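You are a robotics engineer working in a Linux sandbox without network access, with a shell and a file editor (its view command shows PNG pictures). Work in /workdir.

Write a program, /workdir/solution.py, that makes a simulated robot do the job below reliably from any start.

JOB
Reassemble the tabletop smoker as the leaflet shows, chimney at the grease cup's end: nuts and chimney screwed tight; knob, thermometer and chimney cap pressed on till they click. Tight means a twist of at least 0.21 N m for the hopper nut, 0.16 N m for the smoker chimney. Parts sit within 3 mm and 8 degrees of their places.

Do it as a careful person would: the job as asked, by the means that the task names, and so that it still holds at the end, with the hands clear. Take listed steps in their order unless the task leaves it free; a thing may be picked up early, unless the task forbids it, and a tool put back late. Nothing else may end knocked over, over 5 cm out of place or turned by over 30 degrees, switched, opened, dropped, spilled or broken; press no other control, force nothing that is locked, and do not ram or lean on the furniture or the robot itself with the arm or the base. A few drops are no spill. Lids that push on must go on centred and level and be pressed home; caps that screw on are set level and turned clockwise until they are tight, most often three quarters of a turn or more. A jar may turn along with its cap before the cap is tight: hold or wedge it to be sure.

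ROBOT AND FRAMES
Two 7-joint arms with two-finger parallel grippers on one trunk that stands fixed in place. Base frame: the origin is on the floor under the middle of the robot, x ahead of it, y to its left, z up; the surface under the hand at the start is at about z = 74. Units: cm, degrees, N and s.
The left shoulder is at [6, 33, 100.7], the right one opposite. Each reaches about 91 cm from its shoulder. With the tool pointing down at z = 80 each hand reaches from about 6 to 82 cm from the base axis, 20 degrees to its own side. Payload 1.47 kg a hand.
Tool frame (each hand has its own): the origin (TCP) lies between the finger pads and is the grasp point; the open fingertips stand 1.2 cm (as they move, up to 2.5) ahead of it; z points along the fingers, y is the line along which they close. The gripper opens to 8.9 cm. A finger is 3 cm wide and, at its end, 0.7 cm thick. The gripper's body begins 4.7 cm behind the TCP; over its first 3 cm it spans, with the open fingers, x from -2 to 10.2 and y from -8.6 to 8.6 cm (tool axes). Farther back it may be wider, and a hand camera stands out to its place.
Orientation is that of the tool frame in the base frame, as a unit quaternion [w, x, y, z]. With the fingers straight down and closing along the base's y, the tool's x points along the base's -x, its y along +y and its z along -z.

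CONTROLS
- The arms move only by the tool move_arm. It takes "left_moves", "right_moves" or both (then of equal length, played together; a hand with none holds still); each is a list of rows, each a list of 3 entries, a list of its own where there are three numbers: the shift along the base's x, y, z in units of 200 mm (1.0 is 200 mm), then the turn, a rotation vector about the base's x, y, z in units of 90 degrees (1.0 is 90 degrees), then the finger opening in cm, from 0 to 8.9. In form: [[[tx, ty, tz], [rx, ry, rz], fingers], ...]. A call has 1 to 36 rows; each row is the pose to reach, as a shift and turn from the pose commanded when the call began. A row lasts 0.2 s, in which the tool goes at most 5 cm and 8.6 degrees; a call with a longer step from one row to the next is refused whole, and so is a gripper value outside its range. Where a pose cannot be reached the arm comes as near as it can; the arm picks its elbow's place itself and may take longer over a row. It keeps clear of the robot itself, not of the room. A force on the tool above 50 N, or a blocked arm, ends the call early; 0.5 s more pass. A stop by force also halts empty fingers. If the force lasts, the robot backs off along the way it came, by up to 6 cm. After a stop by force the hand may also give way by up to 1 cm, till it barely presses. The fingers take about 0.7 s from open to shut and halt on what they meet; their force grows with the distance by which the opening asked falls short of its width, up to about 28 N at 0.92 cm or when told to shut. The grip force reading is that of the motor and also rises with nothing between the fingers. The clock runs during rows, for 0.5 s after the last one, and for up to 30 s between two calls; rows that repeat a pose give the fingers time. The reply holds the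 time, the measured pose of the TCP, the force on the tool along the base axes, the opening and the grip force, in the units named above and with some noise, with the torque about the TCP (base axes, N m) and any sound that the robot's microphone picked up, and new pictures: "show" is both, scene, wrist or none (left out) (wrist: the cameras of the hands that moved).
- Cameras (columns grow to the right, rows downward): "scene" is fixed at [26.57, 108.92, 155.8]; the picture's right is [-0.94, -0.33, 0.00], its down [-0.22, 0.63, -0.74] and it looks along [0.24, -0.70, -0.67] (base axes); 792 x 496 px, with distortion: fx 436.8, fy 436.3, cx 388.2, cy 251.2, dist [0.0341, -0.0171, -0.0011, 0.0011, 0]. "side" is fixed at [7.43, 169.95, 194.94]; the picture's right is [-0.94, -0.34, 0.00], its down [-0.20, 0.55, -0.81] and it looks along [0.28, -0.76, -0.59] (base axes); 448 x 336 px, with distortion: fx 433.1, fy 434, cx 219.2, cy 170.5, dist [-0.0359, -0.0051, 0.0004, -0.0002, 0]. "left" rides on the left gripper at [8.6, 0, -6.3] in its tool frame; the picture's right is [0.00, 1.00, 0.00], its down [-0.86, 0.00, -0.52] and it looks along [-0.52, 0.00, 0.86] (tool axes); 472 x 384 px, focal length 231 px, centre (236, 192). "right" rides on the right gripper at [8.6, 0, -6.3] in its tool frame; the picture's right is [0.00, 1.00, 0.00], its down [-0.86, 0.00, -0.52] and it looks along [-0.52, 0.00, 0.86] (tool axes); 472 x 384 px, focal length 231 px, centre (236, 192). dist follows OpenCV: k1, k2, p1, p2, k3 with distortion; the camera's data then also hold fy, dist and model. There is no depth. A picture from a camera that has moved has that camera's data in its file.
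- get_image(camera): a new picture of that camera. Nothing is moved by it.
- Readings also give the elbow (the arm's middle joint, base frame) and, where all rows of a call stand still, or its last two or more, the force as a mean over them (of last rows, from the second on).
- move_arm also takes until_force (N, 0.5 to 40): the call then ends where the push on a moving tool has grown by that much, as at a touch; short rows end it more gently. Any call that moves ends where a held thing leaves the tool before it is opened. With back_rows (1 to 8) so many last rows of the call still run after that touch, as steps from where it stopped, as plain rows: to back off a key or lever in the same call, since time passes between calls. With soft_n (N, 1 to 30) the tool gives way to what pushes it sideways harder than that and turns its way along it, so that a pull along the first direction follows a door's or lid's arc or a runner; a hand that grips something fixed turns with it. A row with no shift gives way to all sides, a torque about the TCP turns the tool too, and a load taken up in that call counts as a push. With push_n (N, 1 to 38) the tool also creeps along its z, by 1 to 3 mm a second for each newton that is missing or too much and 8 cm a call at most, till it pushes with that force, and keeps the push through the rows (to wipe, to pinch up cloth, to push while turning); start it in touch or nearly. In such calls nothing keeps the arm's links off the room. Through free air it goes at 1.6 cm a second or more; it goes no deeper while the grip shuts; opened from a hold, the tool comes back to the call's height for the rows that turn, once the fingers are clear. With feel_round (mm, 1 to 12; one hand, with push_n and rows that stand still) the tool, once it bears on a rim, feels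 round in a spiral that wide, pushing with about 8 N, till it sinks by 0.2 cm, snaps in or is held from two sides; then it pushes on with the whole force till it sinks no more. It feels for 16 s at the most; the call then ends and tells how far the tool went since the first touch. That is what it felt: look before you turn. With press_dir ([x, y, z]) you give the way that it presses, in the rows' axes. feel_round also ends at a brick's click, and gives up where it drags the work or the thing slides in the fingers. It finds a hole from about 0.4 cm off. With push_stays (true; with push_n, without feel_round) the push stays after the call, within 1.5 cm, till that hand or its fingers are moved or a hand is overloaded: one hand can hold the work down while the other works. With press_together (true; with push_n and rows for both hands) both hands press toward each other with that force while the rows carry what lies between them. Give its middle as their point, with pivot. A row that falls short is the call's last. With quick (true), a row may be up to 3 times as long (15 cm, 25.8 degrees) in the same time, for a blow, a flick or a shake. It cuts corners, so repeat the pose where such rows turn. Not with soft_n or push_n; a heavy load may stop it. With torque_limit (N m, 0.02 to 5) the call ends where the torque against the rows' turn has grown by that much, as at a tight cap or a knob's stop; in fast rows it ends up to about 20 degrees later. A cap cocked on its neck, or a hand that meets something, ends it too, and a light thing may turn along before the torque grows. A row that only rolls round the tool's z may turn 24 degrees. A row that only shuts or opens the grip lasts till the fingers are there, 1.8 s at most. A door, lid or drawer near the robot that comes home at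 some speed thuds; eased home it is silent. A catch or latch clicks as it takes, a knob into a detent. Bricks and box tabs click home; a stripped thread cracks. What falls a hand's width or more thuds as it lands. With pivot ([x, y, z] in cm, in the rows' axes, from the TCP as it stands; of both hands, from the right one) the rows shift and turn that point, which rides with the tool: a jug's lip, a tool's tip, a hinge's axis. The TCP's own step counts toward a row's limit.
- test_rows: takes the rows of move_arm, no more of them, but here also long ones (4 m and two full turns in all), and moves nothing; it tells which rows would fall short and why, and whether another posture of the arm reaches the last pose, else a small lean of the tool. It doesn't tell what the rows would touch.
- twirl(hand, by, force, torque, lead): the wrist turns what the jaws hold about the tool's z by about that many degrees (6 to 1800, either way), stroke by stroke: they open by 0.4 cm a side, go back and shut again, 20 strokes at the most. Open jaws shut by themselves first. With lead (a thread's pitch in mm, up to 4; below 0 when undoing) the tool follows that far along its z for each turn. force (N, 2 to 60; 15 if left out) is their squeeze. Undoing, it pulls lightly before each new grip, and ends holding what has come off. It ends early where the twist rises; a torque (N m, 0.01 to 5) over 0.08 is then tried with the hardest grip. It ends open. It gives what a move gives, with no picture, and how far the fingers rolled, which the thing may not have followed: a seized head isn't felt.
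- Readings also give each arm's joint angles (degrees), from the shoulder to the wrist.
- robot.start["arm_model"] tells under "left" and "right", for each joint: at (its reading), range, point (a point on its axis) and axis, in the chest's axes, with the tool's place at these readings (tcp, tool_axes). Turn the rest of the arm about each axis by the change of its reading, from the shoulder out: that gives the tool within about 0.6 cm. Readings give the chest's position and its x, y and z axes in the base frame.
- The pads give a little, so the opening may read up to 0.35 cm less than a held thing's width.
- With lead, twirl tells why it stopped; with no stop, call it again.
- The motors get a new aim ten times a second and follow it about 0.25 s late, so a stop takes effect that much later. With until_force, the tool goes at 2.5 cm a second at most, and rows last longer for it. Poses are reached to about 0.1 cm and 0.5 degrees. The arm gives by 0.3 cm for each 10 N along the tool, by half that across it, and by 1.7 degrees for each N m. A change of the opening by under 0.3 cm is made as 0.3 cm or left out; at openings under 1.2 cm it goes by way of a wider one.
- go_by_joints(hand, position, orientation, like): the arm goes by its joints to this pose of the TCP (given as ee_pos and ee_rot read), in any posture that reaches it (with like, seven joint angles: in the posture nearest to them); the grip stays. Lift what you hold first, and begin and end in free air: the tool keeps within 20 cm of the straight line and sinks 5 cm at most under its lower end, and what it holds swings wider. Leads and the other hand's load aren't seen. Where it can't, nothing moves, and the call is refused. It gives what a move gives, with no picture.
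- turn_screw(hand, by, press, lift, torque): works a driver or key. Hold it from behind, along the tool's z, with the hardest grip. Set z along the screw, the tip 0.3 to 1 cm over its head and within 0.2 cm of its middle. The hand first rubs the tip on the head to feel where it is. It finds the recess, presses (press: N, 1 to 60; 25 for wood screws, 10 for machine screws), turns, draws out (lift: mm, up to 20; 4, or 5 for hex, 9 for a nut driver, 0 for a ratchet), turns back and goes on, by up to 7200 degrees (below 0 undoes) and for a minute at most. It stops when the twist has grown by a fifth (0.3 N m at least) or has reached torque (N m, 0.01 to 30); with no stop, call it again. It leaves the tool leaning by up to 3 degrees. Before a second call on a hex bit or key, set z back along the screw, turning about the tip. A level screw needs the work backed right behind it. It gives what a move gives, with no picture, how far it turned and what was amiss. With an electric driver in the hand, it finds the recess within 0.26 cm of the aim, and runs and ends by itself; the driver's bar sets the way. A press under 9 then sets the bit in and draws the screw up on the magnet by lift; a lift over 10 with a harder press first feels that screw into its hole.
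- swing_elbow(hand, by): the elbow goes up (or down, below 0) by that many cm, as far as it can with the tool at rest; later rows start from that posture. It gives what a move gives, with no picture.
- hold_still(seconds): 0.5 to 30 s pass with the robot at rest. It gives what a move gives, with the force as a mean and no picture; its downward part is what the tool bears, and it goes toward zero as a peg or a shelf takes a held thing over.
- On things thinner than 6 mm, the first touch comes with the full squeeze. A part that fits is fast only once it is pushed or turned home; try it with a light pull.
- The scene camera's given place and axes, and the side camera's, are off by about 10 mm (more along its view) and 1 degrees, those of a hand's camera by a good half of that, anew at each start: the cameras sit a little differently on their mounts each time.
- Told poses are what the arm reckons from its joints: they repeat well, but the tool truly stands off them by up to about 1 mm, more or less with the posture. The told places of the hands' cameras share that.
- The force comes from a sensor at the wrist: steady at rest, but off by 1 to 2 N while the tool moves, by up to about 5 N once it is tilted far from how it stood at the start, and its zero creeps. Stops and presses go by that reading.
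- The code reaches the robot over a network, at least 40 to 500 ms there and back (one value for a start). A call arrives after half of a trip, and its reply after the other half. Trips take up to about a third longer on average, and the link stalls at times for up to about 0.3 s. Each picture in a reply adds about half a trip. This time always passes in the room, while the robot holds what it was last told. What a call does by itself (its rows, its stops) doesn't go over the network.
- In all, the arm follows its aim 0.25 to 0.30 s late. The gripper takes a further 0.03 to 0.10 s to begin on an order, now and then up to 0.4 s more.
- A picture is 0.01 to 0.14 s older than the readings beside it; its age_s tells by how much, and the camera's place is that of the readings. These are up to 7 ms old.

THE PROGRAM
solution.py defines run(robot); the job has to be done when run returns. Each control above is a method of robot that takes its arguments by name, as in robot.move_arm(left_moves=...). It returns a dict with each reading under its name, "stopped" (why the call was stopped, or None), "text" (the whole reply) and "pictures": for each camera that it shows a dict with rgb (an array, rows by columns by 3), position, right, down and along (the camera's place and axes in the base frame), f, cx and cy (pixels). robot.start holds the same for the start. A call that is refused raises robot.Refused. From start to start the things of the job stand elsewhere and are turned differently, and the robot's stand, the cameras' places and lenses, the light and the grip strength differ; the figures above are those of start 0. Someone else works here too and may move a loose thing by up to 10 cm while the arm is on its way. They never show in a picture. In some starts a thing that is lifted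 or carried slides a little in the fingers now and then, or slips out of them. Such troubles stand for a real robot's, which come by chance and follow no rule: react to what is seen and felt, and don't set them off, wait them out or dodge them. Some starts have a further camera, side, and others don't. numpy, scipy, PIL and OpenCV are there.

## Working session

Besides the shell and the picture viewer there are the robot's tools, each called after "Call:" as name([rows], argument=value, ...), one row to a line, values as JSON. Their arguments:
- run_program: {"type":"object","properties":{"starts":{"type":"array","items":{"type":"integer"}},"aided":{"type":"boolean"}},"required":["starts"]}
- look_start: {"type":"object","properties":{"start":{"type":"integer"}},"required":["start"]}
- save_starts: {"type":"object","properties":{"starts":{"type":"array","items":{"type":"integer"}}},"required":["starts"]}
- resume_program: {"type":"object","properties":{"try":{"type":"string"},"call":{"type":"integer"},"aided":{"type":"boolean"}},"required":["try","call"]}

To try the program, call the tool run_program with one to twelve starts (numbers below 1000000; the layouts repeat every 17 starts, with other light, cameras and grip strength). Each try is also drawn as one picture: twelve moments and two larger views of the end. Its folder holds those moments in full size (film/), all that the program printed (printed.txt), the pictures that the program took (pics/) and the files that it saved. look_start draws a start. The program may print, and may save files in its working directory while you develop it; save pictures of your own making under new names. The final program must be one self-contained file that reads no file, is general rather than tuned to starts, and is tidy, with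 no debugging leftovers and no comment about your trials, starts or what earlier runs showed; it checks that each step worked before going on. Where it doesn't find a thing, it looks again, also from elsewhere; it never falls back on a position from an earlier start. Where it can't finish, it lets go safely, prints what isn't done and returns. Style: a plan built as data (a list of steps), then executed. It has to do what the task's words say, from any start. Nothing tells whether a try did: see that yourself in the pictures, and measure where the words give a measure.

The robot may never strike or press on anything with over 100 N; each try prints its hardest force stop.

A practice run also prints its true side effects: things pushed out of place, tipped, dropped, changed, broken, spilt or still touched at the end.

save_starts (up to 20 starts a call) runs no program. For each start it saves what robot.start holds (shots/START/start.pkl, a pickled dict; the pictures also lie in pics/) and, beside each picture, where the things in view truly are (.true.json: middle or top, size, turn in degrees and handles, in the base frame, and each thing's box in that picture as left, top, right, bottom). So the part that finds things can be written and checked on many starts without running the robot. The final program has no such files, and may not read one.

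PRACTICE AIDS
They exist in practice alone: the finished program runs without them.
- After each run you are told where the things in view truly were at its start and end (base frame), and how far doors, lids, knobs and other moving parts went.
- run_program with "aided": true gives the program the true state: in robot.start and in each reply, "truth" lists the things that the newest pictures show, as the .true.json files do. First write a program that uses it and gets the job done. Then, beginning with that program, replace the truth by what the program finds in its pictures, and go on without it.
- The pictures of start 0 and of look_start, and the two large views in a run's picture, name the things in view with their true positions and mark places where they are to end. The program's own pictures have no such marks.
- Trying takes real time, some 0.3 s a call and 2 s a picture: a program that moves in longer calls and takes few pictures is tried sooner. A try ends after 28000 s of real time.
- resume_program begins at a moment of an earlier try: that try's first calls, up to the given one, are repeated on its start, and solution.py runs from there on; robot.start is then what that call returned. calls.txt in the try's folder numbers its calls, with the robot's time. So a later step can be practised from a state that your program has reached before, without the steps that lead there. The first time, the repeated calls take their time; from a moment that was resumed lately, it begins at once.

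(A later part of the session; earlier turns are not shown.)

```bash
cd /workdir && cat src/70_job.py
```

```text
# ---------------------------------------------------------------- the plan
# Each step seats a part on its host. The part goes straight down from `rise` over its seat and has found its way in
# when it stops less than `slack` above it. `click` marks a press fit.

Thread = namedtuple("Thread", "pitch turns torque")
Step = namedtuple("Step", "kind host seat rise slack click thread", defaults=(0.25, False, None))
PLAN = [
    Step("knob", "smoker", at(28.3, -7.3, 7.0), 2.2, 0.6, click=True),
    Step("fan", "smoker", at(28.3, 8.2, 7.0), 2.3),
    Step("motor", "smoker", at(28.3, 0, 7.0), 2.1),
    Step("auger", "smoker", at(19.5, 0, 5.9), 3.0),
    Step("hopper", "smoker", at(19.5, 0, 7.4), 3.4),
    Step("nut", "smoker", at(19.5, 9.2, 14.45), 2.9, 1.2, thread=Thread(0.125, 6, 0.21)),
    Step("nut", "smoker", at(19.5, -9.2, 14.45), 2.9, 1.2, thread=Thread(0.125, 6, 0.21)),
    Step("guard", "hopper", at(z=6.1), 4.0),
    Step("cover", "hopper", at(z=8.6), 1.8),
    Step("cup", "smoker", at(-16.8, 0, 2.8), 2.9),
    Step("pot", "smoker", at(z=3.0), 2.0),
    Step("plate", "pot", at(z=0.4), 4.3),
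    Step("baffle", "smoker", at(z=3.0), 5.0),
    Step("pan", "smoker", at(z=9.6), 5.0),
    Step("grate", "smoker", at(6.37, 0, 11.6), 3.0),
    Step("grate", "smoker", at(-6.37, 0, 11.6), 3.0),
    Step("hood", "smoker", at(0, 0, 12.8, 180), 4.0),
    Step("thermometer", "hood", at(-8.8, 1.2, 4.2), 4.0, 2.2, click=True),
    Step("chimney", "hood", at(9.2, -1.2, 6.6), 2.5, 0.95, thread=Thread(0.18, 3, 0.16)),
    Step("cap", "chimney", at(z=7.1), 2.5, 0.9, click=True),
]

# Where the left arm's camera looks from: x, y, z, roll and pitch. The right arm's views mirror them.
FIRST_VIEWS = [(38, 62, 107, 130, 5), (40, 38, 107, 160, 20), (42, 12, 107, 90, 5),
               (60, 2, 109, 145, -8), (63, 18, 107, 230, -5), (72, 16, 107, 170, -22),
               (72, 36, 107, 190, -15), (66, 60, 107, 200, -15), (53, 46, 107, 185, 0)]
TOUCHES = [0.18 * heading(a) for a in range(0, 360, 90)] + [0.35 * heading(a) for a in range(45, 405, 45)]
SLIDES = np.arange(0, 1.6, 0.3)
ATTEMPTS = 6


class Hands:
    """The two arms at work over the table: moving, looking, taking and putting."""

    def __init__(self, robot):
        self.scene = Scene()
        self.arms = [Arm(robot, side) for side in ("left", "right")]

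    # ---- moving and looking

    def fly(self, arm, goal, opening=None):
        """Bring the hand to a pose, or as near above it as there is room, with the other arm out of the way."""
        for other in self.arms:
            if not other.parked and (other is not arm or arm.tangled and not arm.load):
                self.park(other)
        self.travel(arm, goal, opening)

    def park(self, arm):
        self.travel(arm, frame([32, arm.sign * 58, 104], tool_axes(180 + arm.sign * 20)))
        if arm.tangled:
            arm.straighten()
        arm.parked = True

    def travel(self, arm, goal, opening=None):
        step, angle = (2.8, 6.0) if arm.load else (6.0, 14.0)
        relief, opening = Relief(self.scene.blockers()), arm.opening if opening is None or arm.load else opening
        if opening > arm.opening:
            depth = relief.depths(arm.pose[None], hand_points(opening))[Relief.NEAR, 0] + 0.5
            if depth > 0:
                arm.rise(depth)
        for attempt in range(3):
            path = flight(arm, goal, max(opening, arm.gap) if arm.load else opening, self.scene, step, angle)
            arrived = arm.move(path, opening, step=1.5 * step, angle=1.2 * angle, quick=not arm.load)
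            self.check_load(arm)
            if arm.reply["stopped"]:
                raise Trouble(f"the {arm.side} hand was {arm.reply['stopped']}")
            arm.raise_elbow()
            if arrived:
                return
            LOG.note("SHORTFALL", arm.side, (path[-1][:3, 3] - arm.pose[:3, 3]).round(1), turn_between(arm.pose, path[-1]).round(), arm.joints)
            if attempt == 1 and not arm.load:
                arm.move([shifted(arm.pose, [5 * (arm.pose[0, 3] < 25), 0, 6])])
                arm.straighten()
        arm.misses.append(goal)
        raise Trouble(f"the {arm.side} arm does not reach that far")

    def check_load(self, arm):
        thing = arm.load
        if thing and arm.gap - arm.opening < min(0.5, thing.pinch.width / 2):
            thing.pose = arm.pose @ thing.hold
            thing.pose[2, 3] = self.scene.level
            thing.holder, thing.lost, arm.load = None, True, None
            raise Trouble(f"the {thing.kind} slipped out of the fingers")

    def look(self, arm):
        arm.stay(2, show="wrist")
        self.check_load(arm)
        return View(arm)

    def approach(self, arm, hover):
        """Go to a pose by way of one that has the camera above it; gives the pictures from both."""
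        aside = unit(hover[:3, 0] * [1, 1, 0])
        self.fly(arm, arm.within_reach(shifted(hover, 3 * UP - 6 * aside)), WIDE)
        first = self.look(arm)
        self.fly(arm, hover)
        return [first, self.look(arm)]

    def bring(self, arm, hover):
        """Carry the load to a pose and see how it lies in the fingers; gives the picture."""
        self.fly(arm, hover)
        self.come_down(arm, hover)
        return self.follow_slide(arm)

    def come_down(self, arm, *tools, opening=None):
        """Go straight down to a pose, and on to further ones, through what should be free air; tells whether it was."""
        above = shifted(tools[0], max(arm.pose[2, 3] - tools[0][2, 3], 0) * UP)
        if opening is not None or not close_to(arm.pose, above, 0.3, 2):
            arm.move([above], opening, step=1.0, angle=4, rest=3)
            self.check_load(arm)
        if not close_to(arm.pose, arm.aim, 0.15, 1):
            LOG.note("SYNC", (arm.pose - arm.aim)[:3, 3].round(2), turn_between(arm.aim, arm.pose).round(1))
            arm.aim = arm.pose
        if len(tools) > 1 or not close_to(arm.pose, tools[0], 0.1, 1):
            arm.move(tools, step=0.45, until_force=7)
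            self.check_load(arm)
        return close_to(arm.pose, tools[-1], 0.35, 4)

    def look_at(self, point, views):
        """Add a picture of a point from above, from another side than in the given ones."""
        arm, tool = viewpoint(self.arms, self.scene.airspace(), point, views)
        if tool is not None:
            with contextlib.suppress(Trouble):
                self.fly(arm, tool, WIDE)
                views.append(self.look(arm))

    def look_over(self, views, low, high, count):
        """Add pictures of the places, within the bounds, that the given pictures show worst."""
        tried, enough = [], len(views) + count
        while len(views) < enough and len(tried) < 4 * count:
            tried.append(self.scene.blind_spot(views, low, high, tried))
            self.look_at(tried[-1], views)

    def survey(self):
        """Calibrate the cameras and find the smoker and its parts."""
        scene, views = self.scene, []
        for arm in self.arms:
            for x, y, z, roll, pitch in FIRST_VIEWS:
                with contextlib.suppress(Trouble):
                    self.fly(arm, arm.within_reach(camera_at(x, arm.sign * y, z, arm.sign * roll, pitch)))
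                    views.append(self.look(arm))
            own = [view for view in views if view.arm is arm]
            arm.mount = mount_from_features(own)
            for view in own:
                view.update()
            arm.wood = wood_tone(own)
        for looks in (5, 5, 0):
            if scene.survey(views) or not looks:
                break
            self.look_over(views, scene.table.min(0), scene.table.max(0), looks)
        scene.adjust(views, self.arms)
        for thing in scene.things:
            thing.views = views
        LOG.keep("survey", self, None, views)

    def relocate(self, thing):
        """Find a lost thing: round about its last place, then all over the table."""
        views, table, last = [], self.scene.table, thing.middle
        close, near = ((last[:2] - reach, last[:2] + reach) for reach in thing.solid.radius + np.array([9, 20]))
        whole = table.min(0) - 4, table.max(0) + 4
        for bounds, looks, least in ((close, 3, 0.35), (near, 4, 0.31), (whole, 10, 0.3), (near, 3, 0.23)):
            self.look_over(views, *bounds, looks)
            LOG.keep("relocate", self, thing, views)
            if bounds is close:
                self.scene.review(views, last, 6 + thing.solid.radius)
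            best = self.confirm(thing, views, Hunt(self.scene, thing, views).within(*bounds), least)
            if self.scene.accept(thing, views, best, least):
                return
        raise Trouble(f"the {thing.kind} is not to be found")

    def confirm(self, thing, views, guesses, least):
        """The best of these guesses; those in doubt are judged again, with more pictures of their places."""
        checked, places = [], []
        for guess in guesses:
            beaten = any(merit(other) > merit(guess) + 0.03 for other in checked)
            seen = any(length(place - place_of(guess)) < 3 for place in places)
            if merit(guess) > SURE or beaten or merit(guess) < least - 0.06 or len(places) == 3 and not seen:
                break
            if not seen:
                places.append(place_of(guess))
                for _ in range(2):
                    self.look_at(places[-1], views)
            hunt = Hunt(self.scene, thing, views)
            checked.append(hunt.right_way(polished(hunt.judge(guess.pose, guess.askew), hunt.judge)))
            LOG.note("CONFIRM", "%.2f -> %.2f" % (guess.score, checked[-1].score), place_of(checked[-1]).round(1), round(tilt_of(checked[-1].pose)))
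        thing.guesses += sorted(checked, key=merit)[-2:]
        return max(checked or guesses, key=merit)

    # ---- taking and putting

    def take(self, thing, move):
        """Grip a thing and lift it, unless it lies so far from where it was that the move has to be planned anew."""
        arm, width, planned = move.arm, move.pinch.width, thing.plain_pose @ move.grip
        LOG.note("take", thing.kind, arm.side, "tilt %.0f cost %.1f" % (length(lean_of(planned)), move.cost))
        views = self.approach(arm, shifted(planned, HOVER * UP))
        LOG.keep("take", self, thing, views)
        thing.lost = True
        if not self.scene.refine(thing, views):
            raise Trouble(f"the {thing.kind} is not where it was")
        tool = thing.plain_pose @ move.grip
        if not close_to(tool, planned, 1.0, 8):
            thing.lost = False
            return
        thing.shunned.append(move.grip)
        if not self.come_down(arm, withdrawn(tool), tool, opening=move.opening):
            raise Trouble(f"the fingers met something on their way down to the {thing.kind}")
        arm.stay(1, width - SQUEEZE)
        view = self.look(arm)
        LOG.note("gap %.2f of %.2f" % (arm.gap, width), "force", arm.force)
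        if not max(width - 0.3, width / 2) < arm.gap < width + 0.3:
            arm.stay(2, move.opening)
            raise Trouble(f"the fingers did not close on the {thing.kind}")
        thing.lost, thing.askew, thing.holder, arm.load = False, False, arm, thing
        thing.pinch, thing.spin, thing.grip = move.pinch, inverse(thing.plain_pose) @ thing.pose, move.grip
        thing.seen, thing.slid, thing.views, thing.guesses = self.in_hand(view, thing.hold)[0], False, [], []
        LOG.keep("grip", self, thing, [view])
        lifted = arm.rise(2.0, step=0.4, until_force=15)
        self.check_load(arm)
        if not lifted:
            self.let_go(arm)
            thing.askew = True
            raise Trouble(f"the {thing.kind} is caught on something")
        thing.shunned.pop()

    def in_hand(self, view, hold, slide=0.0):
        """The held thing's pose in the tool's frame, fitted from that much lower, and how well the picture shows it.
        A large thing may also swing in the fingers."""
        thing, pose, closing = view.arm.load, shifted(view.tool @ hold, -slide * UP), view.tool[:3, 1]
        level = unit(np.cross(closing, UP))
        swing = (5, 6, 0.3) if thing.kind == "hood" else (0, 3 * (thing.solid.radius > 4.5), 0)
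        lever = pose[:3, 3] - carry(pose @ inverse(thing.spin), thing.pinch.centre)
        freedom = spread((0.06, 0.03, 0.1), swing, np.array([level, closing, np.cross(level, closing)]).T, lever)
        for _ in range(2):
            pose, edges = fit(thing.solid, pose, [view], freedom, self.scene.blockers())
        return inverse(view.tool) @ pose, edges

    def follow_slide(self, arm):
        """Look at the load, and allow for a slide or a swing in the fingers that shows clearly; gives the picture."""
        thing, view = arm.load, self.look(arm)
        holds, edges = zip(*(self.in_hand(view, thing.seen, slide) for slide in SLIDES))
        best = (np.array(edges) - 0.1 * (SLIDES > 0) - 0.03 * SLIDES).argmax()
        change, centre = holds[best] @ inverse(thing.seen), carry(inverse(thing.grip), thing.pinch.centre)
        shift, swing = carry(change, centre) - centre, turn_vector(change[:3, :3])
        LOG.note("SLIDE", thing.kind, best, shift.round(2), swing.round(1), np.round(edges, 2) if max(edges) > edges[0] + 0.05 else "%.2f" % edges[0])
        slid = length(shift) > 0.25
        change = frame(centre + shift * slid, turn(swing * (length(swing) > 2))) @ frame(-centre)
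        thing.grip, thing.seen, thing.slid = thing.grip @ inverse(change), change @ thing.seen, thing.slid or slid
        return view

    def lower(self, arm, tool):
        """Go down to a pose, and a little beyond, until the load bears on something."""
        last = -0.7 - arm.load.slid
        heights = np.arange(arm.pose[2, 3] - tool[2, 3], last, -0.14)
        arm.move([shifted(tool, height * UP) for height in [*heights, last]], until_force=4)
        self.check_load(arm)

    def let_go(self, arm):
        thing = arm.load
        thing.pose, thing.holder, arm.load = arm.pose @ thing.hold, None, None
        arm.stay(2, arm.gap + LET_GO_BY)
        arm.move([withdrawn(arm.aim)], step=0.8)

    def set_down(self, thing, spot):
        """Put the held thing on the table."""
        arm = thing.holder
        self.bring(arm, shifted(spot @ thing.grip, 2.5 * UP))
        self.come_down(arm, shifted(spot @ thing.grip, 2 * UP))
        self.lower(arm, spot @ thing.grip)
        LOG.note("DOWN", thing.kind, "short %.2f" % (arm.pose - spot @ thing.grip)[2, 3], "tilt %.0f" % length(lean_of(arm.pose)), spot[:2, 3], "part tilt %.0f" % tilt_of(spot))
        self.let_go(arm)
        if tilt_of(spot) > 3:
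            rest = resting(thing.solid, spot) if tilt_of(spot) > 70 else at(yaw=yaw_of(spot))
            spot, thing.fallen = at(*carry(spot, thing.solid.middle)[:2], self.scene.level) @ rest, True
        thing.pose = spot @ thing.spin

    def push_out(self, thing, arm, tool, shift):
        """Push a thing along with the shut fingertips."""
        LOG.note("SWEEP", thing.kind, arm.side, tool[:3, 3], shift, "tilt %.0f" % length(lean_of(tool)))
        self.fly(arm, shifted(tool, HOVER * UP), 0)
        if self.come_down(arm, tool):
            arm.move([shifted(tool, shift)], step=0.45, until_force=10)
            thing.pose = shifted(thing.pose, arm.pose[:3, 3] - tool[:3, 3])
            arm.move([shifted(arm.pose, -0.5 * unit(shift))])
        arm.rise(HOVER, step=1.0)

    def free_hands(self):
        """Put down whatever is held, on a free spot if one can be reached, and lift the hands clear."""
        for arm in self.arms:
            move = arm.load and Router(self.scene, self.arms, arm.load).aside()
            if move and np.isfinite(move.cost):
                with contextlib.suppress(Trouble):
                    self.set_down(arm.load, move.goal)
            if arm.load:
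                arm.load.lost = True
                arm.rise(-25, step=0.3, until_force=4)
                self.let_go(arm)
            if arm.gap > arm.opening + 0.3:
                arm.stay(2, arm.gap + LET_GO_BY)
            if not arm.parked and arm.pose[2, 3] < TABLE + 32:
                arm.rise(HOVER, step=1.0)


class Job(Hands):
    """The steps of the assembly."""

    def assign(self):
        """The smoker, and a part for each step of the plan; a part that was not seen starts out as lost."""
        spare, parts = list(self.scene.things), []
        for kind in ["smoker"] + [step.kind for step in PLAN]:
            found = [thing for thing in spare if thing.kind == kind]
            if found:
                spare.remove(found[0])
            elif kind == "smoker":
                raise Trouble("the smoker is not to be found")
            else:
                found = [Thing(kind, at(*self.scene.table.mean(0), TABLE))]
                found[0].lost = True
                self.scene.things += found
            parts.append(found[0])
        return parts[1:]

    def persist(self, action):
        """Try an action until it works."""
        for arm in self.arms:
            arm.misses = []
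        for attempts_left in range(ATTEMPTS)[::-1]:
            try:
                return action()
            except Exception as trouble:
                LOG.note("TROUBLE", trouble)
                if not attempts_left:
                    raise
                print(f"Trying again: {trouble}.")
                self.free_hands()

    def deliver(self, thing, choose):
        """Move a part as `choose` picks it from a router, until it is in the hand with a move that can be made."""
        for _ in range(5):
            if thing.lost:
                self.relocate(thing)
            if thing.seated:
                return None
            move = choose(Router(self.scene, self.arms, thing))
            if np.isinf(move.cost):
                self.make_room(thing)
            elif thing.holder:
                return move
            else:
                self.take(thing, move)
        raise Trouble(f"no arm gets a hold of the {thing.kind}")

    def make_room(self, thing):
        """Move a loose part that keeps the fingers from this one, or else push this one out; then look at it again."""
        if thing.holder:
            raise Trouble(f"the {thing.kind} cannot be taken on with this grip")
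        loose = [other for other in self.scene.standing(thing) if other.kind in GRIPS and not other.seated]
        for other in sorted(loose, key=lambda other: length(other.middle - thing.middle) - other.solid.radius)[:3]:
            without = Scene()
            without.things = self.scene.standing(other)
            if np.isfinite(Router(without, self.arms, thing).taking.min()) and np.isfinite(Router(self.scene, self.arms, other).aside().cost):
                if np.isinf(Router(self.scene, self.arms, thing).taking.min()):
                    return self.bring_forward(other)
        cost, *push = Router(self.scene, self.arms, thing).sweep()
        if thing.fallen and np.isfinite(cost):
            self.push_out(thing, *push)
        thing.lost = True

    def clear_way(self, parts):
        """Bring forward the parts that the growing smoker would put out of reach."""
        future, poses = Scene(), {"smoker": self.scene.all("smoker")[0].pose}
        future.things, hemmed_in = list(self.scene.things), []
        for step, thing in zip(PLAN, parts):
            later = 0 if thing.lost else Router(future, self.arms, thing).taking.min()
            if later > 7 and Router(self.scene, self.arms, thing).taking.min() + 2 < later:
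                hemmed_in.append(thing)
            poses[step.kind] = poses[step.host] @ step.seat
            future.things[future.things.index(thing)] = Thing(step.kind, poses[step.kind])
        LOG.note("HEMMED", [t.kind for t in hemmed_in])
        return hemmed_in

    def bring_forward(self, thing):
        self.set_down(thing, self.deliver(thing, Router.aside).goal)

    def install(self, step, thing):
        host = self.scene.all(step.host)[0]
        period = 20 if step.kind in ROUND else RESTS[step.kind][0][1]
        for _ in range(6):
            goals = [host.pose @ step.seat @ at(yaw=angle) for angle in range(0, 360, period)]
            move = self.deliver(thing, lambda router: router.route(goals, step.rise))
            if move is None:
                break
            if any(move.goal is goal for goal in goals):
                self.seat(thing, step, host, inverse(host.pose) @ move.goal)
            else:
                self.set_down(thing, move.goal)
        else:
            raise Trouble(f"the {step.kind} does not get to its place")
        seat = host.pose @ step.seat
        if step.click:
            self.press(thing, seat)
        if step.thread:
            self.screw(thing, seat, step.thread)
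        thing.pose[2, 3] = seat[2, 3]

    def seat(self, thing, step, host, place):
        """Put the held part in its place on the host, and see that it lies there."""
        arm, fastened = thing.holder, step.click or step.thread
        thing.bound_for = None if fastened else host.pose @ place @ thing.spin
        for other in self.arms:
            other.clicked = False
        for _ in range(2):
            view = self.bring(arm, shifted(host.pose @ place @ thing.grip, step.rise * UP))
            LOG.keep("seat", self, thing, [view], host)
            self.scene.refit_host(host, [view], self.scene.blockers(host) + [(thing.solid, view.tool @ thing.hold)])
            self.come_down(arm, shifted(host.pose @ place @ thing.grip, step.rise * UP))
            if self.settle(thing, host.pose @ place, step.slack):
                break
            arm.rise(step.rise, step=0.6)
        else:
            thing.shunned.append(thing.grip)
            raise Trouble(f"the {thing.kind} does not go into its place")
        self.let_go(arm)
        thing.seated, thing.seatings = True, thing.seatings + 1
        if not fastened:
            self.inspect(thing, arm, host, place @ thing.spin)

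    def settle(self, thing, seat, slack):
        """Lower the load to its seat and feel for the way in where it bears on a rim; tells whether it went in."""
        arm = thing.holder

        def short():
            return (arm.pose @ inverse(thing.grip))[2, 3] - seat[2, 3]

        def is_in():
            return short() < slack + 0.25 * thing.slid

        def touch(offset):
            tool = shifted(seat @ thing.grip, offset)
            arm.rise(0.4, rest=2)
            arm.aim = arm.pose
            arm.move([shifted(tool, short() * UP)], rest=1)
            self.lower(arm, tool)
            LOG.note("TOUCH", offset[:2].round(2), "%.2f" % short())
            return is_in()

        def look_again():
            self.follow_slide(arm)

        def touch_about():
            any(map(touch, TOUCHES))

        def feel_round():
            if not touch(0 * UP):
                arm.stay(2, push_n=8, feel_round=3.5, press_dir=[0, 0, -1])
                self.check_load(arm)

        self.lower(arm, seat @ thing.grip)
        LOG.note("SEAT", thing.kind, "short %.2f" % short(), arm.force)
        for search in (look_again, feel_round if thing.kind in ROUND else touch_about, feel_round):
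            if not is_in():
                search()
                LOG.note("SEARCH", thing.kind, search.__name__, "short %.2f" % short(), ((arm.pose @ inverse(thing.grip))[:2, 3] - seat[:2, 3]).round(2))
        return is_in()

    def inspect(self, thing, arm, host, place):
        """Look whether a part that has been let go lies true in its seat; if it is not seen there, it counts as lost."""
        thing.views = views = self.approach(arm, shifted(arm.pose, (HOVER - 2.5) * UP))
        for looks, least in ((0, 0.38), (1, 0.27)):
            if looks:
                self.look_at(thing.middle, views)
            self.scene.refit_host(host, views, self.scene.blockers(host))
            thing.pose = thing.bound_for = host.pose @ place
            LOG.keep("check", self, thing, views, host)
            guess = self.scene.in_seat(thing, views)
            thing.pose = guess.pose
            thing.seated = guess.score > least and thing.centred
            if thing.seated:
                return
        thing.lost = guess.score <= least

    def press(self, thing, seat):
        """Press a part home with the shut fingertips until it clicks."""
        arm, tool = Router(self.scene, self.arms, thing).poke()
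        for force in (30, 36, 40):
            if any(other.clicked for other in self.arms):
                return
            self.fly(arm, shifted(tool, 2 * UP), 0)
            self.come_down(arm, shifted(tool, 0.6 * UP))
            arm.move([shifted(tool, (seat[2, 3] - thing.pose[2, 3] - 1.7) * UP)], step=0.12, until_force=force)
            LOG.note("PRESS", thing.kind, force, arm.clicked, "%.2f" % (arm.pose[2, 3] - tool[2, 3] + thing.pose[2, 3] - seat[2, 3]))
            arm.move([shifted(tool, 2 * UP)], step=1.0)
        if not arm.clicked:
            thing.seated, thing.askew = False, True
            raise Trouble(f"the {thing.kind} does not click")

    def screw(self, thing, seat, thread):
        """Turn a part clockwise, stroke by stroke, until it is tight."""
        arm, start, span = Router(self.scene, self.arms, thing).stroke()
        width, axis, margins = GRIPS[thing.kind][0].width, thing.pose[:3, 3].copy(), [0.02, 0.04, 0.06]
        LOG.note("SCREW", thing.kind, arm.side, "span", span, "tilt %.0f" % length(lean_of(start)), "high %.2f" % (axis[2] - seat[2, 3]))

        def grip(angle, sink=0.0):
            return shifted(turned_about(start, axis, -angle), thing.pose[:3, 3] - axis - sink * UP)

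        self.fly(arm, shifted(start, 3 * UP), width + OPEN_BY)
        if not self.come_down(arm, start, opening=width + LET_GO_BY):
            raise Trouble(f"the fingers met something on their way down to the {thing.kind}")
        arm.stay(3)
        idle_force, angle = arm.force, 0.0
        for _ in range(int(600 * thread.turns / span) + 4):
            back = [grip(a) for a in np.linspace(angle, 0, 2 + int(angle / 22))]
            arm.move(back, width + LET_GO_BY, width - SQUEEZE, angle=24, rest=2, quick=True)
            if abs(arm.gap - width) > 0.3:
                arm.stay(2, width + LET_GO_BY)
                thing.seated, thing.lost = False, True
                raise Trouble(f"the fingers did not close on the {thing.kind}")
            first_roll, angles = arm.roll, np.linspace(0, span, 1 + int(np.ceil(span / 12)))[1:]
            free = arm.move([grip(a, 0.03 + thread.pitch * a / 360) for a in angles], angle=24, quick=True, torque_limit=0.14)
            LOG.note("STROKE", free, "%.0f" % (first_roll - arm.roll), (arm.force - idle_force).round(1), "%.2f" % arm.torque[2], "z %.2f" % (thing.pose[2, 3] - seat[2, 3]), (thing.pose[:2, 3] - axis[:2]).round(2))
            thing.pose[:2, 3] += np.clip(0.007 * (arm.force - idle_force)[:2], -0.04, 0.04)
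            twist = 0 if free else self.tighten(arm, thing, thread.torque + margins[-1], span + 8 - first_roll + arm.roll)
            if twist > thread.torque + margins[0]:
                arm.rise(2.5, step=0.8)
                return
            if twist > thread.torque / 2 and len(margins) > 1:
                margins.pop()
            angle = first_roll - arm.roll
            thing.pose[2, 3] = max(thing.pose[2, 3] - thread.pitch * angle / 360, seat[2, 3])
        arm.stay(2, width + LET_GO_BY)
        raise Trouble(f"the {thing.kind} does not get tight")

    def tighten(self, arm, thing, wanted, room):
        """Turn a part on in small steps, by `room` at most, until the twist is as wanted; gives the twist at the end.
        The sensor's zero depends on the arm's posture, so it is read with open fingers before and after."""
        width = GRIPS[thing.kind][0].width

        def twist():
            return (arm.torque + np.cross((arm.pose - thing.pose)[:3, 3] / 100, arm.force))[2]

        arm.stay(3, width + LET_GO_BY)
        idle = last = twist()
        arm.stay(1, width - SQUEEZE)
        for angle in np.arange(3, min(room, 45), 3):
            arm.move([turned_about(arm.aim, thing.pose[:3, 3], -3)], rest=2)
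            last = twist()
            LOG.note("CREEP", "%.2f" % (last - idle))
            if last - idle > wanted or angle > 9 and last - idle < wanted / 4:
                break
        arm.stay(3, width + LET_GO_BY)
        LOG.note("TWIST", "%.2f" % (last - twist()))
        return last - twist()


def run(robot):
    job, done = Job(robot), 0
    try:
        job.survey()
        parts = job.assign()
        for thing in job.clear_way(parts):
            job.persist(lambda: job.bring_forward(thing))
        for step, thing in zip(PLAN, parts):
            job.persist(lambda: job.install(step, thing))
            done += 1
        print("The smoker is assembled.")
    except Exception as trouble:
        print(f"Stopped: {trouble}. Not fitted: {', '.join(step.kind for step in PLAN[done:])}.")
    for action in (job.free_hands, *[lambda arm=arm: job.park(arm) for arm in job.arms]):
            action()
```

```bash
cd /workdir && cat src/50_scene.py
```

```text
# ---------------------------------------------------------------- what lies where

WORKSPACE = (10, -85), (125, 95)
SMALL_PARTS = ["nut", "nut", "motor", "fan", "knob", "cup", "pot", "plate", "cap", "thermometer", "chimney"]
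# The things that are looked for together, unless found already, and the score from which a find is kept.
SEARCH_ORDER = ((["smoker", "hood"], 0),
                (["pan", "grate", "grate", "hopper", "cover", "guard", "baffle", "cradle", "stand"], 0),
                (["leaflet"], 0),
                (SMALL_PARTS, 0.42),
                (SMALL_PARTS + ["auger"], 0))
FIXTURES = ("leaflet", "cradle", "stand")
# Parts whose seats leave them room, and how far off the middle they may lie.
ROOMY = {"guard": 0.09, "cover": 0.09, "baffle": 0.13, "pan": 0.13, "grate": 0.13}
Guess = namedtuple("Guess", "score pose kind askew")
SURE = 0.47


class Thing:
    def __init__(self, kind, pose):
        self.kind, self.solid, self.pose = kind, SOLIDS[kind], pose
        self.lost = self.fallen = self.askew = self.seated = self.slid = False
        self.shunned, self.views, self.guesses, self.bound_for, self.seatings = [], [], [], None, 0
        # While it is held: the arm, the kind of pinch, the tool's pose in the plain frame, the thing's own pose in
        # that frame, and how it appeared in the tool's frame when it was gripped.
        self.holder = self.pinch = self.grip = self.spin = self.seen = None

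    @property
    def hold(self):
        """The held thing's pose in the tool's frame."""
        return inverse(self.grip) @ self.spin

    @property
    def middle(self):
        return carry(self.pose, self.solid.middle)

    @property
    def plain_pose(self):
        """The pose without the spin about a round thing's axis, which makes no difference to a grip."""
        if self.kind == "auger":
            side = unit(np.cross(UP, self.pose[:3, 0]))
            return frame(self.pose[:3, 3], np.array([self.pose[:3, 0], side, np.cross(self.pose[:3, 0], side)]).T)
        if self.kind in ROUND:
            axis = self.pose[:3, 2]
            side = unit(np.cross(UP, axis) if 15 < tilt_of(self.pose) < 165 else np.cross(axis, [1, 0, 0]))
            return frame(self.pose[:3, 3], np.array([np.cross(side, axis), side, axis]).T)
        return self.pose

    @property
    def centred(self):
        """Whether it lies in the middle of its seat; each time that it is put there, a little more is allowed."""
        return length((self.pose - self.bound_for)[:2, 3]) < ROOMY.get(self.kind, np.inf) + 0.07 * self.seatings

    def covers(self, point):
        return cv2.pointPolygonTest(footprint(self.solid, self.pose), tuple(map(float, point[:2])), False) > 0


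def resting_freedom(kind, pose, scale=1.0, askew=False):
    """How a thing at rest may differ from a pose; the auger may lean on its cradle and slip along its thread."""
    solid = SOLIDS[kind]
    shift, lever = scale * min(0.2 + solid.radius / 25, 0.7), pose[:3, 3] - carry(pose, solid.middle)
    angle = min(np.degrees(shift / solid.radius), 6)
    if kind == "auger":
        return np.c_[spread([shift] * 3, (0, 5 * scale, 3 * scale), turn([0, 0, yaw_of(pose)])),
                     np.kron([1, 200], pose[:3, 0]) * shift]
    if askew:
        return spread([shift] * 3, [1.3 * angle] * 3, lever=lever)
    return spread((shift, shift, 0), (0, 0, angle), lever=lever)


def between_ends(pose, views, blockers):
    """The auger's pose, screwed along its thread to where the pictures show the ends of its shaft."""
    shifts, window = np.arange(-3, 3, 0.02), np.r_[np.linspace(0.2, 1, 30), np.linspace(-1, -0.2, 30)]
    steps = np.zeros(len(shifts))
    for view, k in itertools.product(views, SIGNS):
        end, axis = carry(pose, [4.93 * k, 0, 0]), pose[:3, 0]
        sight = end - view.eye
        points = end - 0.3 * np.sign(k * axis @ sight) * unit(sight - axis * (axis @ sight)) + shifts[:, None] * axis
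        steel = colour_classes(sample(view.tones(), view.pixels(points)))[:, STEEL]
        seen = np.convolve(view.shows(points, blockers), np.ones(len(window)), "same") == len(window)
        steps += k * seen * np.convolve(steel, window[::-1], "same")
    return nudged(pose, np.kron([1, 200], pose[:3, 0]) * shifts[(steps - 0.5 * np.abs(shifts)).argmax()])


def pin_match(pose, views, blockers):
    """How well the pictures show the chimney's pin, which tells its ends apart."""
    pin, matches = np.linspace(7, 8.3, 8)[:, None] * UP, [np.zeros(2)]
    for view in views:
        hidden = SOLIDS["chimney"].hides(carry(inverse(pose), view.eye), pin, 0.7)
        steel = colour_classes(sample(view.tones(), view.pixels(carry(pose, pin))))[:, STEEL]
        matches.append(steel[view.shows(carry(pose, pin), blockers) & ~hidden])
    return np.concatenate(matches).mean()


def square_fan(pose, before):
    """A fan on its face looks the same in four ways; gives the one that is nearest to how it was before."""
    turns = [frame(2.78 * UP, turn([0, a, 0]) @ turn([0, 0, b])) @ at(z=-2.78) for a in range(0, 360, 90) for b in (0, 180)]
    corners = SOLIDS["fan"].vertices
    return min((pose @ way for way in turns), key=lambda way: length((carry(way, corners) - carry(before, corners))[corners[:, 2] < 1, :2]))


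class Relief:
    """The heights of things on a grid, as they are and widened by three margins."""
    CELL = 0.25
    EXACT, CLOSE, NEAR, FAR = range(4)

    def __init__(self, placed):
        self.size = (np.subtract(*WORKSPACE[::-1]) / self.CELL).astype(int)
        heights = np.full(self.size.prod(), TABLE, np.float32)
        for solid, pose in placed:
            points = carry(pose, solid.dust)
            points = points[np.argsort(points[:, 2])]
            cells = self.cells(points)
            heights[cells] = np.maximum(heights[cells], points[:, 2])
        discs = [cv2.getStructuringElement(cv2.MORPH_ELLIPSE, (n, n)) for n in (1, 5, 11, 23)]
        self.maps = [cv2.dilate(heights.reshape(self.size), disc).ravel() for disc in discs]

    def cells(self, points):
        i, j = (np.clip((points[..., k] - WORKSPACE[0][k]) / self.CELL, 0, self.size[k] - 1).astype(np.int32) for k in (0, 1))
        return i * self.size[1] + j

    def depths(self, tools, body):
        """For each margin and each pose, how deep the body's points lie under the heights."""
        result = [np.zeros((4, 0))]
        for k in range(0, len(tools), 200):
            some = tools[k:k + 200].astype(np.float32)
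            points = body @ some[:, :3, :3].transpose(0, 2, 1) + some[:, None, :3, 3]
            cells = self.cells(points)
            result.append([(heights[cells] - points[..., 2]).max(1) for heights in self.maps])
        return np.concatenate(result, 1)

    def forearm_depth(self, arm, tools):
        points = arm.forearm(tools)
        return (self.maps[self.FAR][self.cells(points)] + 6.5 - points[..., 2]).max(1)


def merit(guess):
    """A guess's score, less what its freedom to tilt or an unusual posture may have gained it by chance."""
    return guess.score - 0.04 * guess.askew - 0.02 * (guess.kind not in ("auger", "chimney") and tilt_of(guess.pose) > 30)


def place_of(guess):
    return carry(guess.pose, SOLIDS[guess.kind].middle)


def likeness(kind, pose, views, blockers):
    """How far the colours in the pictures, and the pin of a lying chimney, bear out a pose."""
    pin = 0.7 + 0.45 * pin_match(pose, views, blockers) if kind == "chimney" and tilt_of(pose) > 60 else 1
    return float(pin * (0.3 + 0.7 * colour_match(SOLIDS[kind], pose, views, blockers)))


def polished(guess, judge):
    """Start the fit again from poses round about, for as long as that makes it better."""
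    for _ in range(4 if guess.score < 0.6 else 0):
        steps = resting_freedom(guess.kind, guess.pose, 1, guess.askew).T
        best = max((judge(nudged(guess.pose, k * step), guess.askew) for step in steps for k in (3, -3)), key=score_of)
        if best.score < guess.score + 0.02:
            break
        guess = best
    return guess


def chart_cell(kind):
    radius = SOLIDS[kind].radius
    return 0.3 if radius < 5.5 else 0.5 if radius < 12 else 0.9


def proposals(chart, kind, rests):
    """Poses at which a thing may rest on a chart's free cells: a list for each rank, from the likeliest down."""
    ranks = [[] for _ in range(RANKS)]
    for pattern, (rest, period) in itertools.product(PATTERNS[kind], rests):
        found = chart.candidates(pattern, rest, period, chart.free)
        for poses, (score, pose) in zip(ranks, found):
            ways = [pose, pose @ ALIKE[kind]] if kind in ALIKE and (period == 360 or kind == "auger") else [pose]
            poses += ways * (score > 0.4 * found[0][0])
    return ranks


class Hunt:
    """The search for a thing that has fallen or been moved. Only edges that no other thing accounts for speak for it."""

    def __init__(self, scene, thing, views):
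        self.scene, self.thing, self.views, self.blockers = scene, thing, views, scene.blockers(thing)
        self.relief, self.known = Relief(self.blockers), {}

    def is_new(self, view, pixels, tangents):
        """Which of these stretches of an outline do not run along another thing's."""
        if view not in self.known:
            each = [outline_in(view, other.solid, other.pose, self.scene.blockers(self.thing, other))
                    for other in self.scene.standing(self.thing)]
            self.known[view] = view.traces(*map(np.concatenate, zip(*each)))
        places, along = self.known[view]
        offsets = pixels[:, None] - places
        beside, ahead = (np.abs((offsets * way).sum(2)) for way in (along[:, ::-1] * [-1, 1], along))
        return ~((beside < 2) & (ahead < 4.5) & (np.abs(tangents @ along.T) > 0.9)).any(1)

    def evidence(self, pose, views):
        """How much of the thing's outline the pictures show at this pose, and how much of it they should."""
        solid, found, sought = self.thing.solid, 0.0, 0.15
        for view in views:
            points, along = outline_in(view, solid, pose, self.blockers)
            if len(points) > 4:
                misses, weights, _ = nearest_edges(*edge_profiles(view, points, along, pose[:3, 3], 1.5))
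                pixels, tangents = view.traces(points, along)
                _, spots, crowds = np.unique(np.round(pixels / 2.5) @ [1, 999], return_inverse=True, return_counts=True)
                girth = cv2.arcLength(cv2.convexHull(view.pixels(carry(pose, solid.vertices)).astype(np.float32)), True) / 2.5
                shares = self.is_new(view, pixels, tangents) / crowds[spots] / girth
                worth = 25 / length(view.eye - carry(pose, solid.middle))
                found += worth * shares @ (weights * np.exp(-0.5 * (misses / 0.7) ** 2))
                sought += worth * (shares.sum() + 0.15)
        return np.array([found, sought])

    def weigh(self, guess):
        """The guess, scored by all pictures that show it and by whether a thing can lie so."""
        solid, pose = self.thing.solid, guess.pose
        views = best_views(self.views, solid, pose, 6, self.blockers, 0.05)
        found, sought = self.evidence(pose, views)
        points = carry(pose, solid.dust[::5])
        above, clear = (points[:, 2] - self.relief.maps[k][self.relief.cells(points)] for k in (Relief.EXACT, Relief.CLOSE))
        sound = (1 - 0.6 * ramp((above < -0.5).mean(), 0.1, 0.35)) * (1 - 0.6 * ramp(clear.min(), 0.3, 1.5))
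        twins = [other for other in self.scene.standing(self.thing) if other.kind == guess.kind]
        sound *= all(length(carry(pose, solid.middle) - twin.middle) > 1.2 for twin in twins)
        return guess._replace(score=float(found / sought * sound * likeness(guess.kind, pose, views, self.blockers)))

    def judge(self, pose, askew=False):
        return self.weigh(self.scene.judge(self.thing.kind, pose, self.views, self.thing, askew))

    def right_way(self, guess):
        """The guess, or its like turned end for end where that explains more edges than chance would."""
        if guess.kind not in ALIKE:
            return guess
        views = best_views(self.views, self.thing.solid, guess.pose, 6, self.blockers, 0.05)

        def surplus(way):
            return self.evidence(way.pose, views) @ [likeness(way.kind, way.pose, views, self.blockers), -0.27]

        return max(self.weigh(guess), self.judge(guess.pose @ ALIKE[guess.kind], guess.askew), key=surplus)

    def on_top(self, rests, low, high):
        """Poses at which the thing may have come to lie on or against other things."""
        thing, chart = self.thing, Chart(self.views, low, high, chart_cell(self.thing.kind))
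        heights = self.relief.maps[Relief.CLOSE if thing.solid.radius < 3.5 else Relief.NEAR]
        support = heights[self.relief.cells(chart.places())] - TABLE
        steps, counts = np.unique(np.round(support / 0.7), return_counts=True)
        found, count = [], 3 if length(high - low) < 50 else 8
        for step in steps[np.argsort(-counts)[:9]]:
            where = (np.round(support / 0.7) == step) & chart.inside(self.scene.table)
            for rest, period in rests if where.any() else ():
                found += chart.candidates(thing.solid, at(z=np.median(support[where])) @ rest, period, where)[:count]
        return [pose for _, pose in sorted(found, key=score_of)[-8 * count:]] + [thing.bound_for] * (thing.bound_for is not None)

    def tumbled(self):
        """Poses in which the thing may have settled on whatever lies under its last place."""
        thing, dice, count = self.thing, np.random.default_rng(0), 300
        body = (np.r_[thing.solid.surface_points(300)[0], thinned(200, thing.solid.vertices)[0]] - thing.solid.probes.mean(0)).T

        def heights(turns, places):
            points = (turns.as_matrix() @ body).transpose(0, 2, 1)
            return (self.relief.maps[Relief.CLOSE][self.relief.cells(points[..., :2] + places[:, None])] - points[..., 2]).max(1)

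        turns = Rotation.from_rotvec(dice.laplace(0, 0.25, (count, 3))) * Rotation.from_matrix(thing.pose[:3, :3])
        places = thing.middle[:2] + dice.laplace(0, 3.5, (count, 2))
        for size in np.geomspace(0.2, 0.015, 60):
            tips, shifts = dice.normal(0, (size, size, 0), (count, 3)), dice.normal(0, 5 * size, (count, 2))
            gain = heights(turns, places) - heights(Rotation.from_rotvec(tips) * turns, places + shifts)
            downhill = (gain > 0.4 * np.linalg.norm(shifts, axis=1))[:, None]
            turns, places = Rotation.from_rotvec(tips * downhill) * turns, places + shifts * downhill
        poses = [frame([*place, z], axes) @ frame(-thing.solid.probes.mean(0))
                 for place, z, axes in zip(places, heights(turns, places), turns.as_matrix())]
        views = best_views(self.views, thing.solid, thing.pose, 4, (), 0.15)
        return sorted(poses, key=lambda pose: colour_match(thing.solid, pose, views, self.blockers))[-24:]

    def best_of(self, poses, askew):
        guesses = sorted((self.judge(pose, askew) for pose in poses), key=merit, reverse=True)
        return [self.right_way(polished(self.right_way(guess), self.judge)) for guess in guesses[:4] if guess.score > 0.5 * guesses[0].score]

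    def within(self, low, high):
        """The guesses within these bounds, together with the best of those made before; the best one first."""
        kind = self.thing.kind
        rests, chart = RESTS[kind] + FALLEN.get(kind, []), self.scene.free_chart(self.views, low, high, chart_cell(kind), self.thing)
        found = self.best_of(sum(proposals(chart, kind, rests)[:18], []), False)
        if all(merit(guess) < SURE for guess in found):
            found += self.best_of(self.on_top(rests, low, high) + [guess.pose for guess in found], True)
        if all(merit(guess) < 0.42 for guess in found) and self.thing.solid.radius > 4.5:
            found += self.best_of(self.tumbled(), True)
        found += [self.judge(guess.pose, guess.askew) for guess in self.thing.guesses[-6:]]
        return sorted(found + [Guess(0.0, self.thing.pose, kind, False)], key=merit, reverse=True)


class Scene:
    def __init__(self):
        self.things, self.table, self.level = [], None, TABLE

    def all(self, kind):
        return [thing for thing in self.things if thing.kind == kind]

    def standing(self, *but):
        return [thing for thing in self.things if thing not in but and not thing.holder and not thing.lost]

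    def blockers(self, *but):
        return [(thing.solid, thing.pose) for thing in self.standing(*but)]

    def airspace(self):
        """The relief over which the hands travel; a lost thing may lie on top of anything."""
        headroom = max((np.ptp(thing.solid.vertices[:, 2]) + 1 for thing in self.things if thing.lost), default=0)
        relief = Relief(self.blockers())
        relief.maps = [heights + np.float32(headroom) for heights in relief.maps]
        return relief

    def find_table(self, views):
        chart = Chart(views, *WORKSPACE, 0.5)
        wood = (chart.layer(TABLE)[WOOD] - chart.layer(TABLE)[BLUE] > 90).astype(np.uint8)
        wood = cv2.morphologyEx(wood, cv2.MORPH_OPEN, np.ones((5, 5)))
        _, labels, sizes, _ = cv2.connectedComponentsWithStats(wood)
        cells = np.argwhere((sizes[:, cv2.CC_STAT_AREA] > 150)[labels] & (wood > 0))
        self.table = cv2.boxPoints(cv2.minAreaRect((chart.low + chart.cell * cells).astype(np.float32)))

    def judge(self, kind, pose, views, but=None, askew=False):
        """Fit a thing near a pose, and tell how convincing that is."""
        solid, blockers = SOLIDS[kind], self.blockers(but)
        views = best_views(views, solid, pose, 3, blockers, 0.15 if askew else 0.4)
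        if not views:
            return Guess(0.0, pose, kind, askew)
        for _ in range(2 if askew or kind in ("auger", "leaflet") else 1):
            pose, edges = fit(solid, pose, views, resting_freedom(kind, pose, 1, askew), blockers)
        return Guess(edges * likeness(kind, pose, views, blockers), pose, kind, askew)

    def free_chart(self, views, low, high, cell, but=None):
        """A chart in which only the cells on the table that no thing stands on are free."""
        chart = Chart(views, low, high, cell)
        chart.free = cv2.dilate(chart.inside(self.table).astype(np.uint8), np.ones((3, 3))) > 0
        for thing in self.standing(but):
            if thing.kind != "cradle":
                chart.free &= ~chart.inside(footprint(thing.solid, thing.pose))
        return chart

    def search(self, kinds, views, low, high, but=None):
        """Look for things of these kinds where no other thing is; gives the best explanation, thing by thing."""
        charts, guesses = {cell: self.free_chart(views, low, high, cell, but) for cell in set(map(chart_cell, kinds))}, []
        for kind in sorted(set(kinds)):
            ranks = proposals(charts[chart_cell(kind)], kind, RESTS[kind])
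            for count, poses in enumerate(ranks):
                if count < 10 or sum(guess.kind == kind and guess.score > 0.4 for guess in guesses) < kinds.count(kind):
                    guesses += [self.judge(kind, pose, views, but) for pose in poses]
        wanted, result = list(kinds), []
        taken = [thing for thing in self.standing(but) if thing.kind not in ("cradle", "stand")]
        for guess in sorted(guesses, key=score_of, reverse=True):
            thing = Thing(guess.kind, guess.pose)
            if guess.kind in wanted and guess.score > 0.15 and not any(t.covers(thing.middle) or thing.covers(t.middle) for t in taken):
                wanted.remove(guess.kind)
                taken.append(thing)
                result.append(polished(guess, lambda pose, askew: self.judge(thing.kind, pose, views, but)))
        return result

    def in_seat(self, thing, views):
        """How convincingly the pictures show a part in the seat that it was bound for.
        Along its bars, where the pictures tell little, a grate is held by the firebox's walls."""
        guess = self.judge(thing.kind, thing.bound_for, views, thing)
        if thing.kind == "grate":
            bars = thing.bound_for[:3, 1]
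            guess = guess._replace(pose=shifted(guess.pose, bars * (bars @ (thing.bound_for - guess.pose)[:3, 3])))
        found, wanted = (Thing(thing.kind, pose).plain_pose for pose in (guess.pose, thing.bound_for))
        LOG.note("CHECK", thing.kind, "%.2f" % guess.score, (found[:3, 3] - wanted[:3, 3]).round(2), turn_between(wanted, found).round(1))
        return guess._replace(score=guess.score * close_to(found, wanted, 0.45 if thing.kind != "auger" else 1.0, 6))

    def accept(self, thing, views, best, least):
        """Take a lost thing to be in its seat, or as the best guess has it; tells whether either has this much merit."""
        in_seat = thing.bound_for is not None and self.in_seat(thing, views)
        LOG.note("FIND", thing.kind, round(best.score, 2), carry(best.pose, thing.solid.middle).round(1), round(tilt_of(best.pose)), best.askew)
        if in_seat and in_seat.score > min(least + 0.05, 0.38) and Hunt(self, thing, views).weigh(in_seat).score > 0.85 * merit(best):
            best = in_seat
        elif merit(best) < least:
            return False
        thing.pose = square_fan(best.pose, thing.pose) if thing.kind == "fan" and tilt_of(best.pose) > 45 else best.pose
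        thing.seated = best is in_seat and thing.centred
        thing.askew, thing.lost, thing.fallen, thing.views = best.askew, False, True, views
        return True

    def review(self, views, point, radius):
        """Look for the loose parts round a point that are no longer seen in their places."""
        for thing in self.standing():
            loose = not thing.seated and thing.kind not in FIXTURES + ("smoker",)
            if loose and length(thing.middle - point) < radius + thing.solid.radius:
                if self.judge(thing.kind, thing.pose, views, thing, thing.askew).score < 0.25:
                    reach = 8 + thing.solid.radius
                    guesses = Hunt(self, thing, views).within(thing.middle[:2] - reach, thing.middle[:2] + reach)
                    self.accept(thing, views, guesses[0], 0.4)

    def refine(self, thing, views):
        """Fit a thing anew in pictures from close by; tells whether it is there."""
        kind, blockers, bounds = thing.kind, self.blockers(thing), (thing.middle[:2] - 9, thing.middle[:2] + 9)
        if thing.fallen:
            hunt = Hunt(self, thing, views)
            guess = polished(hunt.judge(thing.pose, thing.askew), hunt.judge)
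            if merit(guess) < SURE:
                near = 1.5 + thing.solid.radius / 3
                others = [other for other in hunt.within(*bounds) if merit(other) > SURE or length(place_of(other) - thing.middle) < near]
                guess = max([guess] + others, key=merit)
            if thing.views and close_to(Thing(kind, guess.pose).plain_pose, thing.plain_pose, 0.4, 8):
                hunt = Hunt(self, thing, views + best_views(thing.views, thing.solid, thing.pose, 3, blockers, 0.15))
            guess = hunt.right_way(guess)
            thing.askew = guess.askew
        else:
            guess = polished(self.judge(kind, thing.pose, views, thing, thing.askew),
                             lambda pose, askew: self.judge(kind, pose, views, thing, askew))
            others = self.search([kind], views, *bounds, thing) if thing.solid.radius < 5.5 and not thing.askew else []
            if kind == "chimney" and tilt_of(thing.pose) > 60:
                others.append(self.judge(kind, guess.pose @ ALIKE[kind], views, thing))
            guess = max([guess] + [other._replace(score=other.score - 0.06) for other in others], key=score_of)
        if thing.solid.radius > 10 and close_to(guess.pose, thing.pose, 0.35, 1.5):
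            views = views + best_views(thing.views, thing.solid, thing.pose, 3, blockers)
        freedom = np.c_[resting_freedom(kind, guess.pose, 0.5, thing.askew), spread((0, 0, 0.04))]
        pose, _ = fit(thing.solid, guess.pose, views, freedom, blockers, 0)
        if kind == "auger" and not thing.askew:
            pose = between_ends(pose, views, blockers)
        LOG.note("REFINE", kind, "score %.2f" % guess.score, "moved", (pose[:3, 3] - thing.pose[:3, 3]).round(2), "at", carry(pose, thing.solid.middle).round(2), "tilt %.0f" % tilt_of(pose))
        if guess.score > 0.3:
            thing.pose = square_fan(pose, thing.pose) if kind == "fan" and tilt_of(pose) > 45 else pose
        return guess.score > 0.3

    def refit_host(self, host, views, blockers):
        """Correct the pose of a part's host by what these pictures show of it."""
        pose, edges = fit(host.solid, host.pose, views, spread((0.12, 0.12, 0.02), (0, 0, 0.3)), blockers, 6)
        LOG.note("HOST", host.kind, "edges %.2f" % edges, (pose - host.pose)[:3, 3].round(2))
        if edges > 0.38:
            host.pose = pose

    def survey(self, views):
        """Find all things afresh; tells whether the smoker and every part were seen well."""
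        self.find_table(views)
        self.things, seen_well = [], 0
        for kinds, least in SEARCH_ORDER:
            low, high = self.table.min(0) - 6, self.table.max(0) + 6
            if kinds == ["leaflet"]:
                low[0] = max([low[0]] + [smoker.pose[0, 3] for smoker in self.all("smoker")])
            missing = list((Counter(kinds) - Counter(thing.kind for thing in self.things)).elements())
            found = [guess for guess in self.search(missing, views, low, high) if guess.score > least]
            LOG.note("FOUND", [(g.kind, round(g.score, 2)) for g in found])
            self.things += [Thing(guess.kind, guess.pose) for guess in found]
            seen_well += sum(guess.kind not in FIXTURES and guess.score > 0.29 for guess in found)
        return seen_well > len(PLAN)

    def blind_spot(self, views, low, high, tried):
        """The place on the table, within the bounds, that the pictures show worst."""
        chart, relief = Chart([], low, high, 3.0), Relief(self.blockers())
        places = chart.places().reshape(-1, 2)
        points = np.c_[places, relief.maps[Relief.EXACT][relief.cells(places)] + 0.5]
        shown = np.zeros(len(points))
        for view in views:
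            shown += view.shows(points, self.blockers()) * unit(view.eye - points)[:, 2] ** 4
        for point in tried:
            shown += ramp(np.linalg.norm(points - point, axis=1), 12, 4)
        need = np.exp(-2 * shown).reshape(chart.size) * chart.inside(self.table) * (points[:, 2] < TABLE + 22).reshape(chart.size)
        return points[cv2.GaussianBlur(need, (0, 0), 1.7, borderType=cv2.BORDER_CONSTANT).argmax()]

    def adjust(self, views, arms):
        """Refine the cameras' mounts and the poses of all things together."""
        things = [thing for thing in self.things if thing.kind not in FIXTURES + ("auger",)]
        so_far = np.zeros(13 + 3 * len(things))
        for reach in (4, 3, 2, 1.5, 1.2):
            rows = []
            for view, (k, thing) in itertools.product(views, enumerate(things + [None])):
                if thing:
                    pose, found = thing.pose, solid_profiles([view], thing.solid, thing.pose, reach, self.blockers(thing))
                else:
                    pose, found = view.tool, edge_profiles(view, *pad_edges(view), view.tool[:3, 3], reach)
                misses, weights, rates = nearest_edges(*found)
                whole, first = np.zeros((len(misses), len(so_far)), np.float32), 6 * arms.index(view.arm)
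                whole[:, first:first + 6] = camera_rates(view, pose, rates)
                if thing:
                    whole[:, [13 + 3 * k, 14 + 3 * k, 12, 15 + 3 * k]] = rates[:, [0, 1, 2, 5]]
                rows.append((whole, misses, weights))
            step = robust_step(*map(np.concatenate, zip(*rows)), reach, so_far)
            so_far += step
            for k, arm in enumerate(arms):
                arm.mount = arm.mount @ nudged(np.eye(4), step[6 * k:6 * k + 6])
            for thing, (x, y, yaw) in zip(things, step[13:].reshape(-1, 3)):
                thing.pose = nudged(thing.pose, np.array([x, y, step[12], 0, 0, yaw]))
            self.level += step[12]
            for view in views:
                view.update()
```

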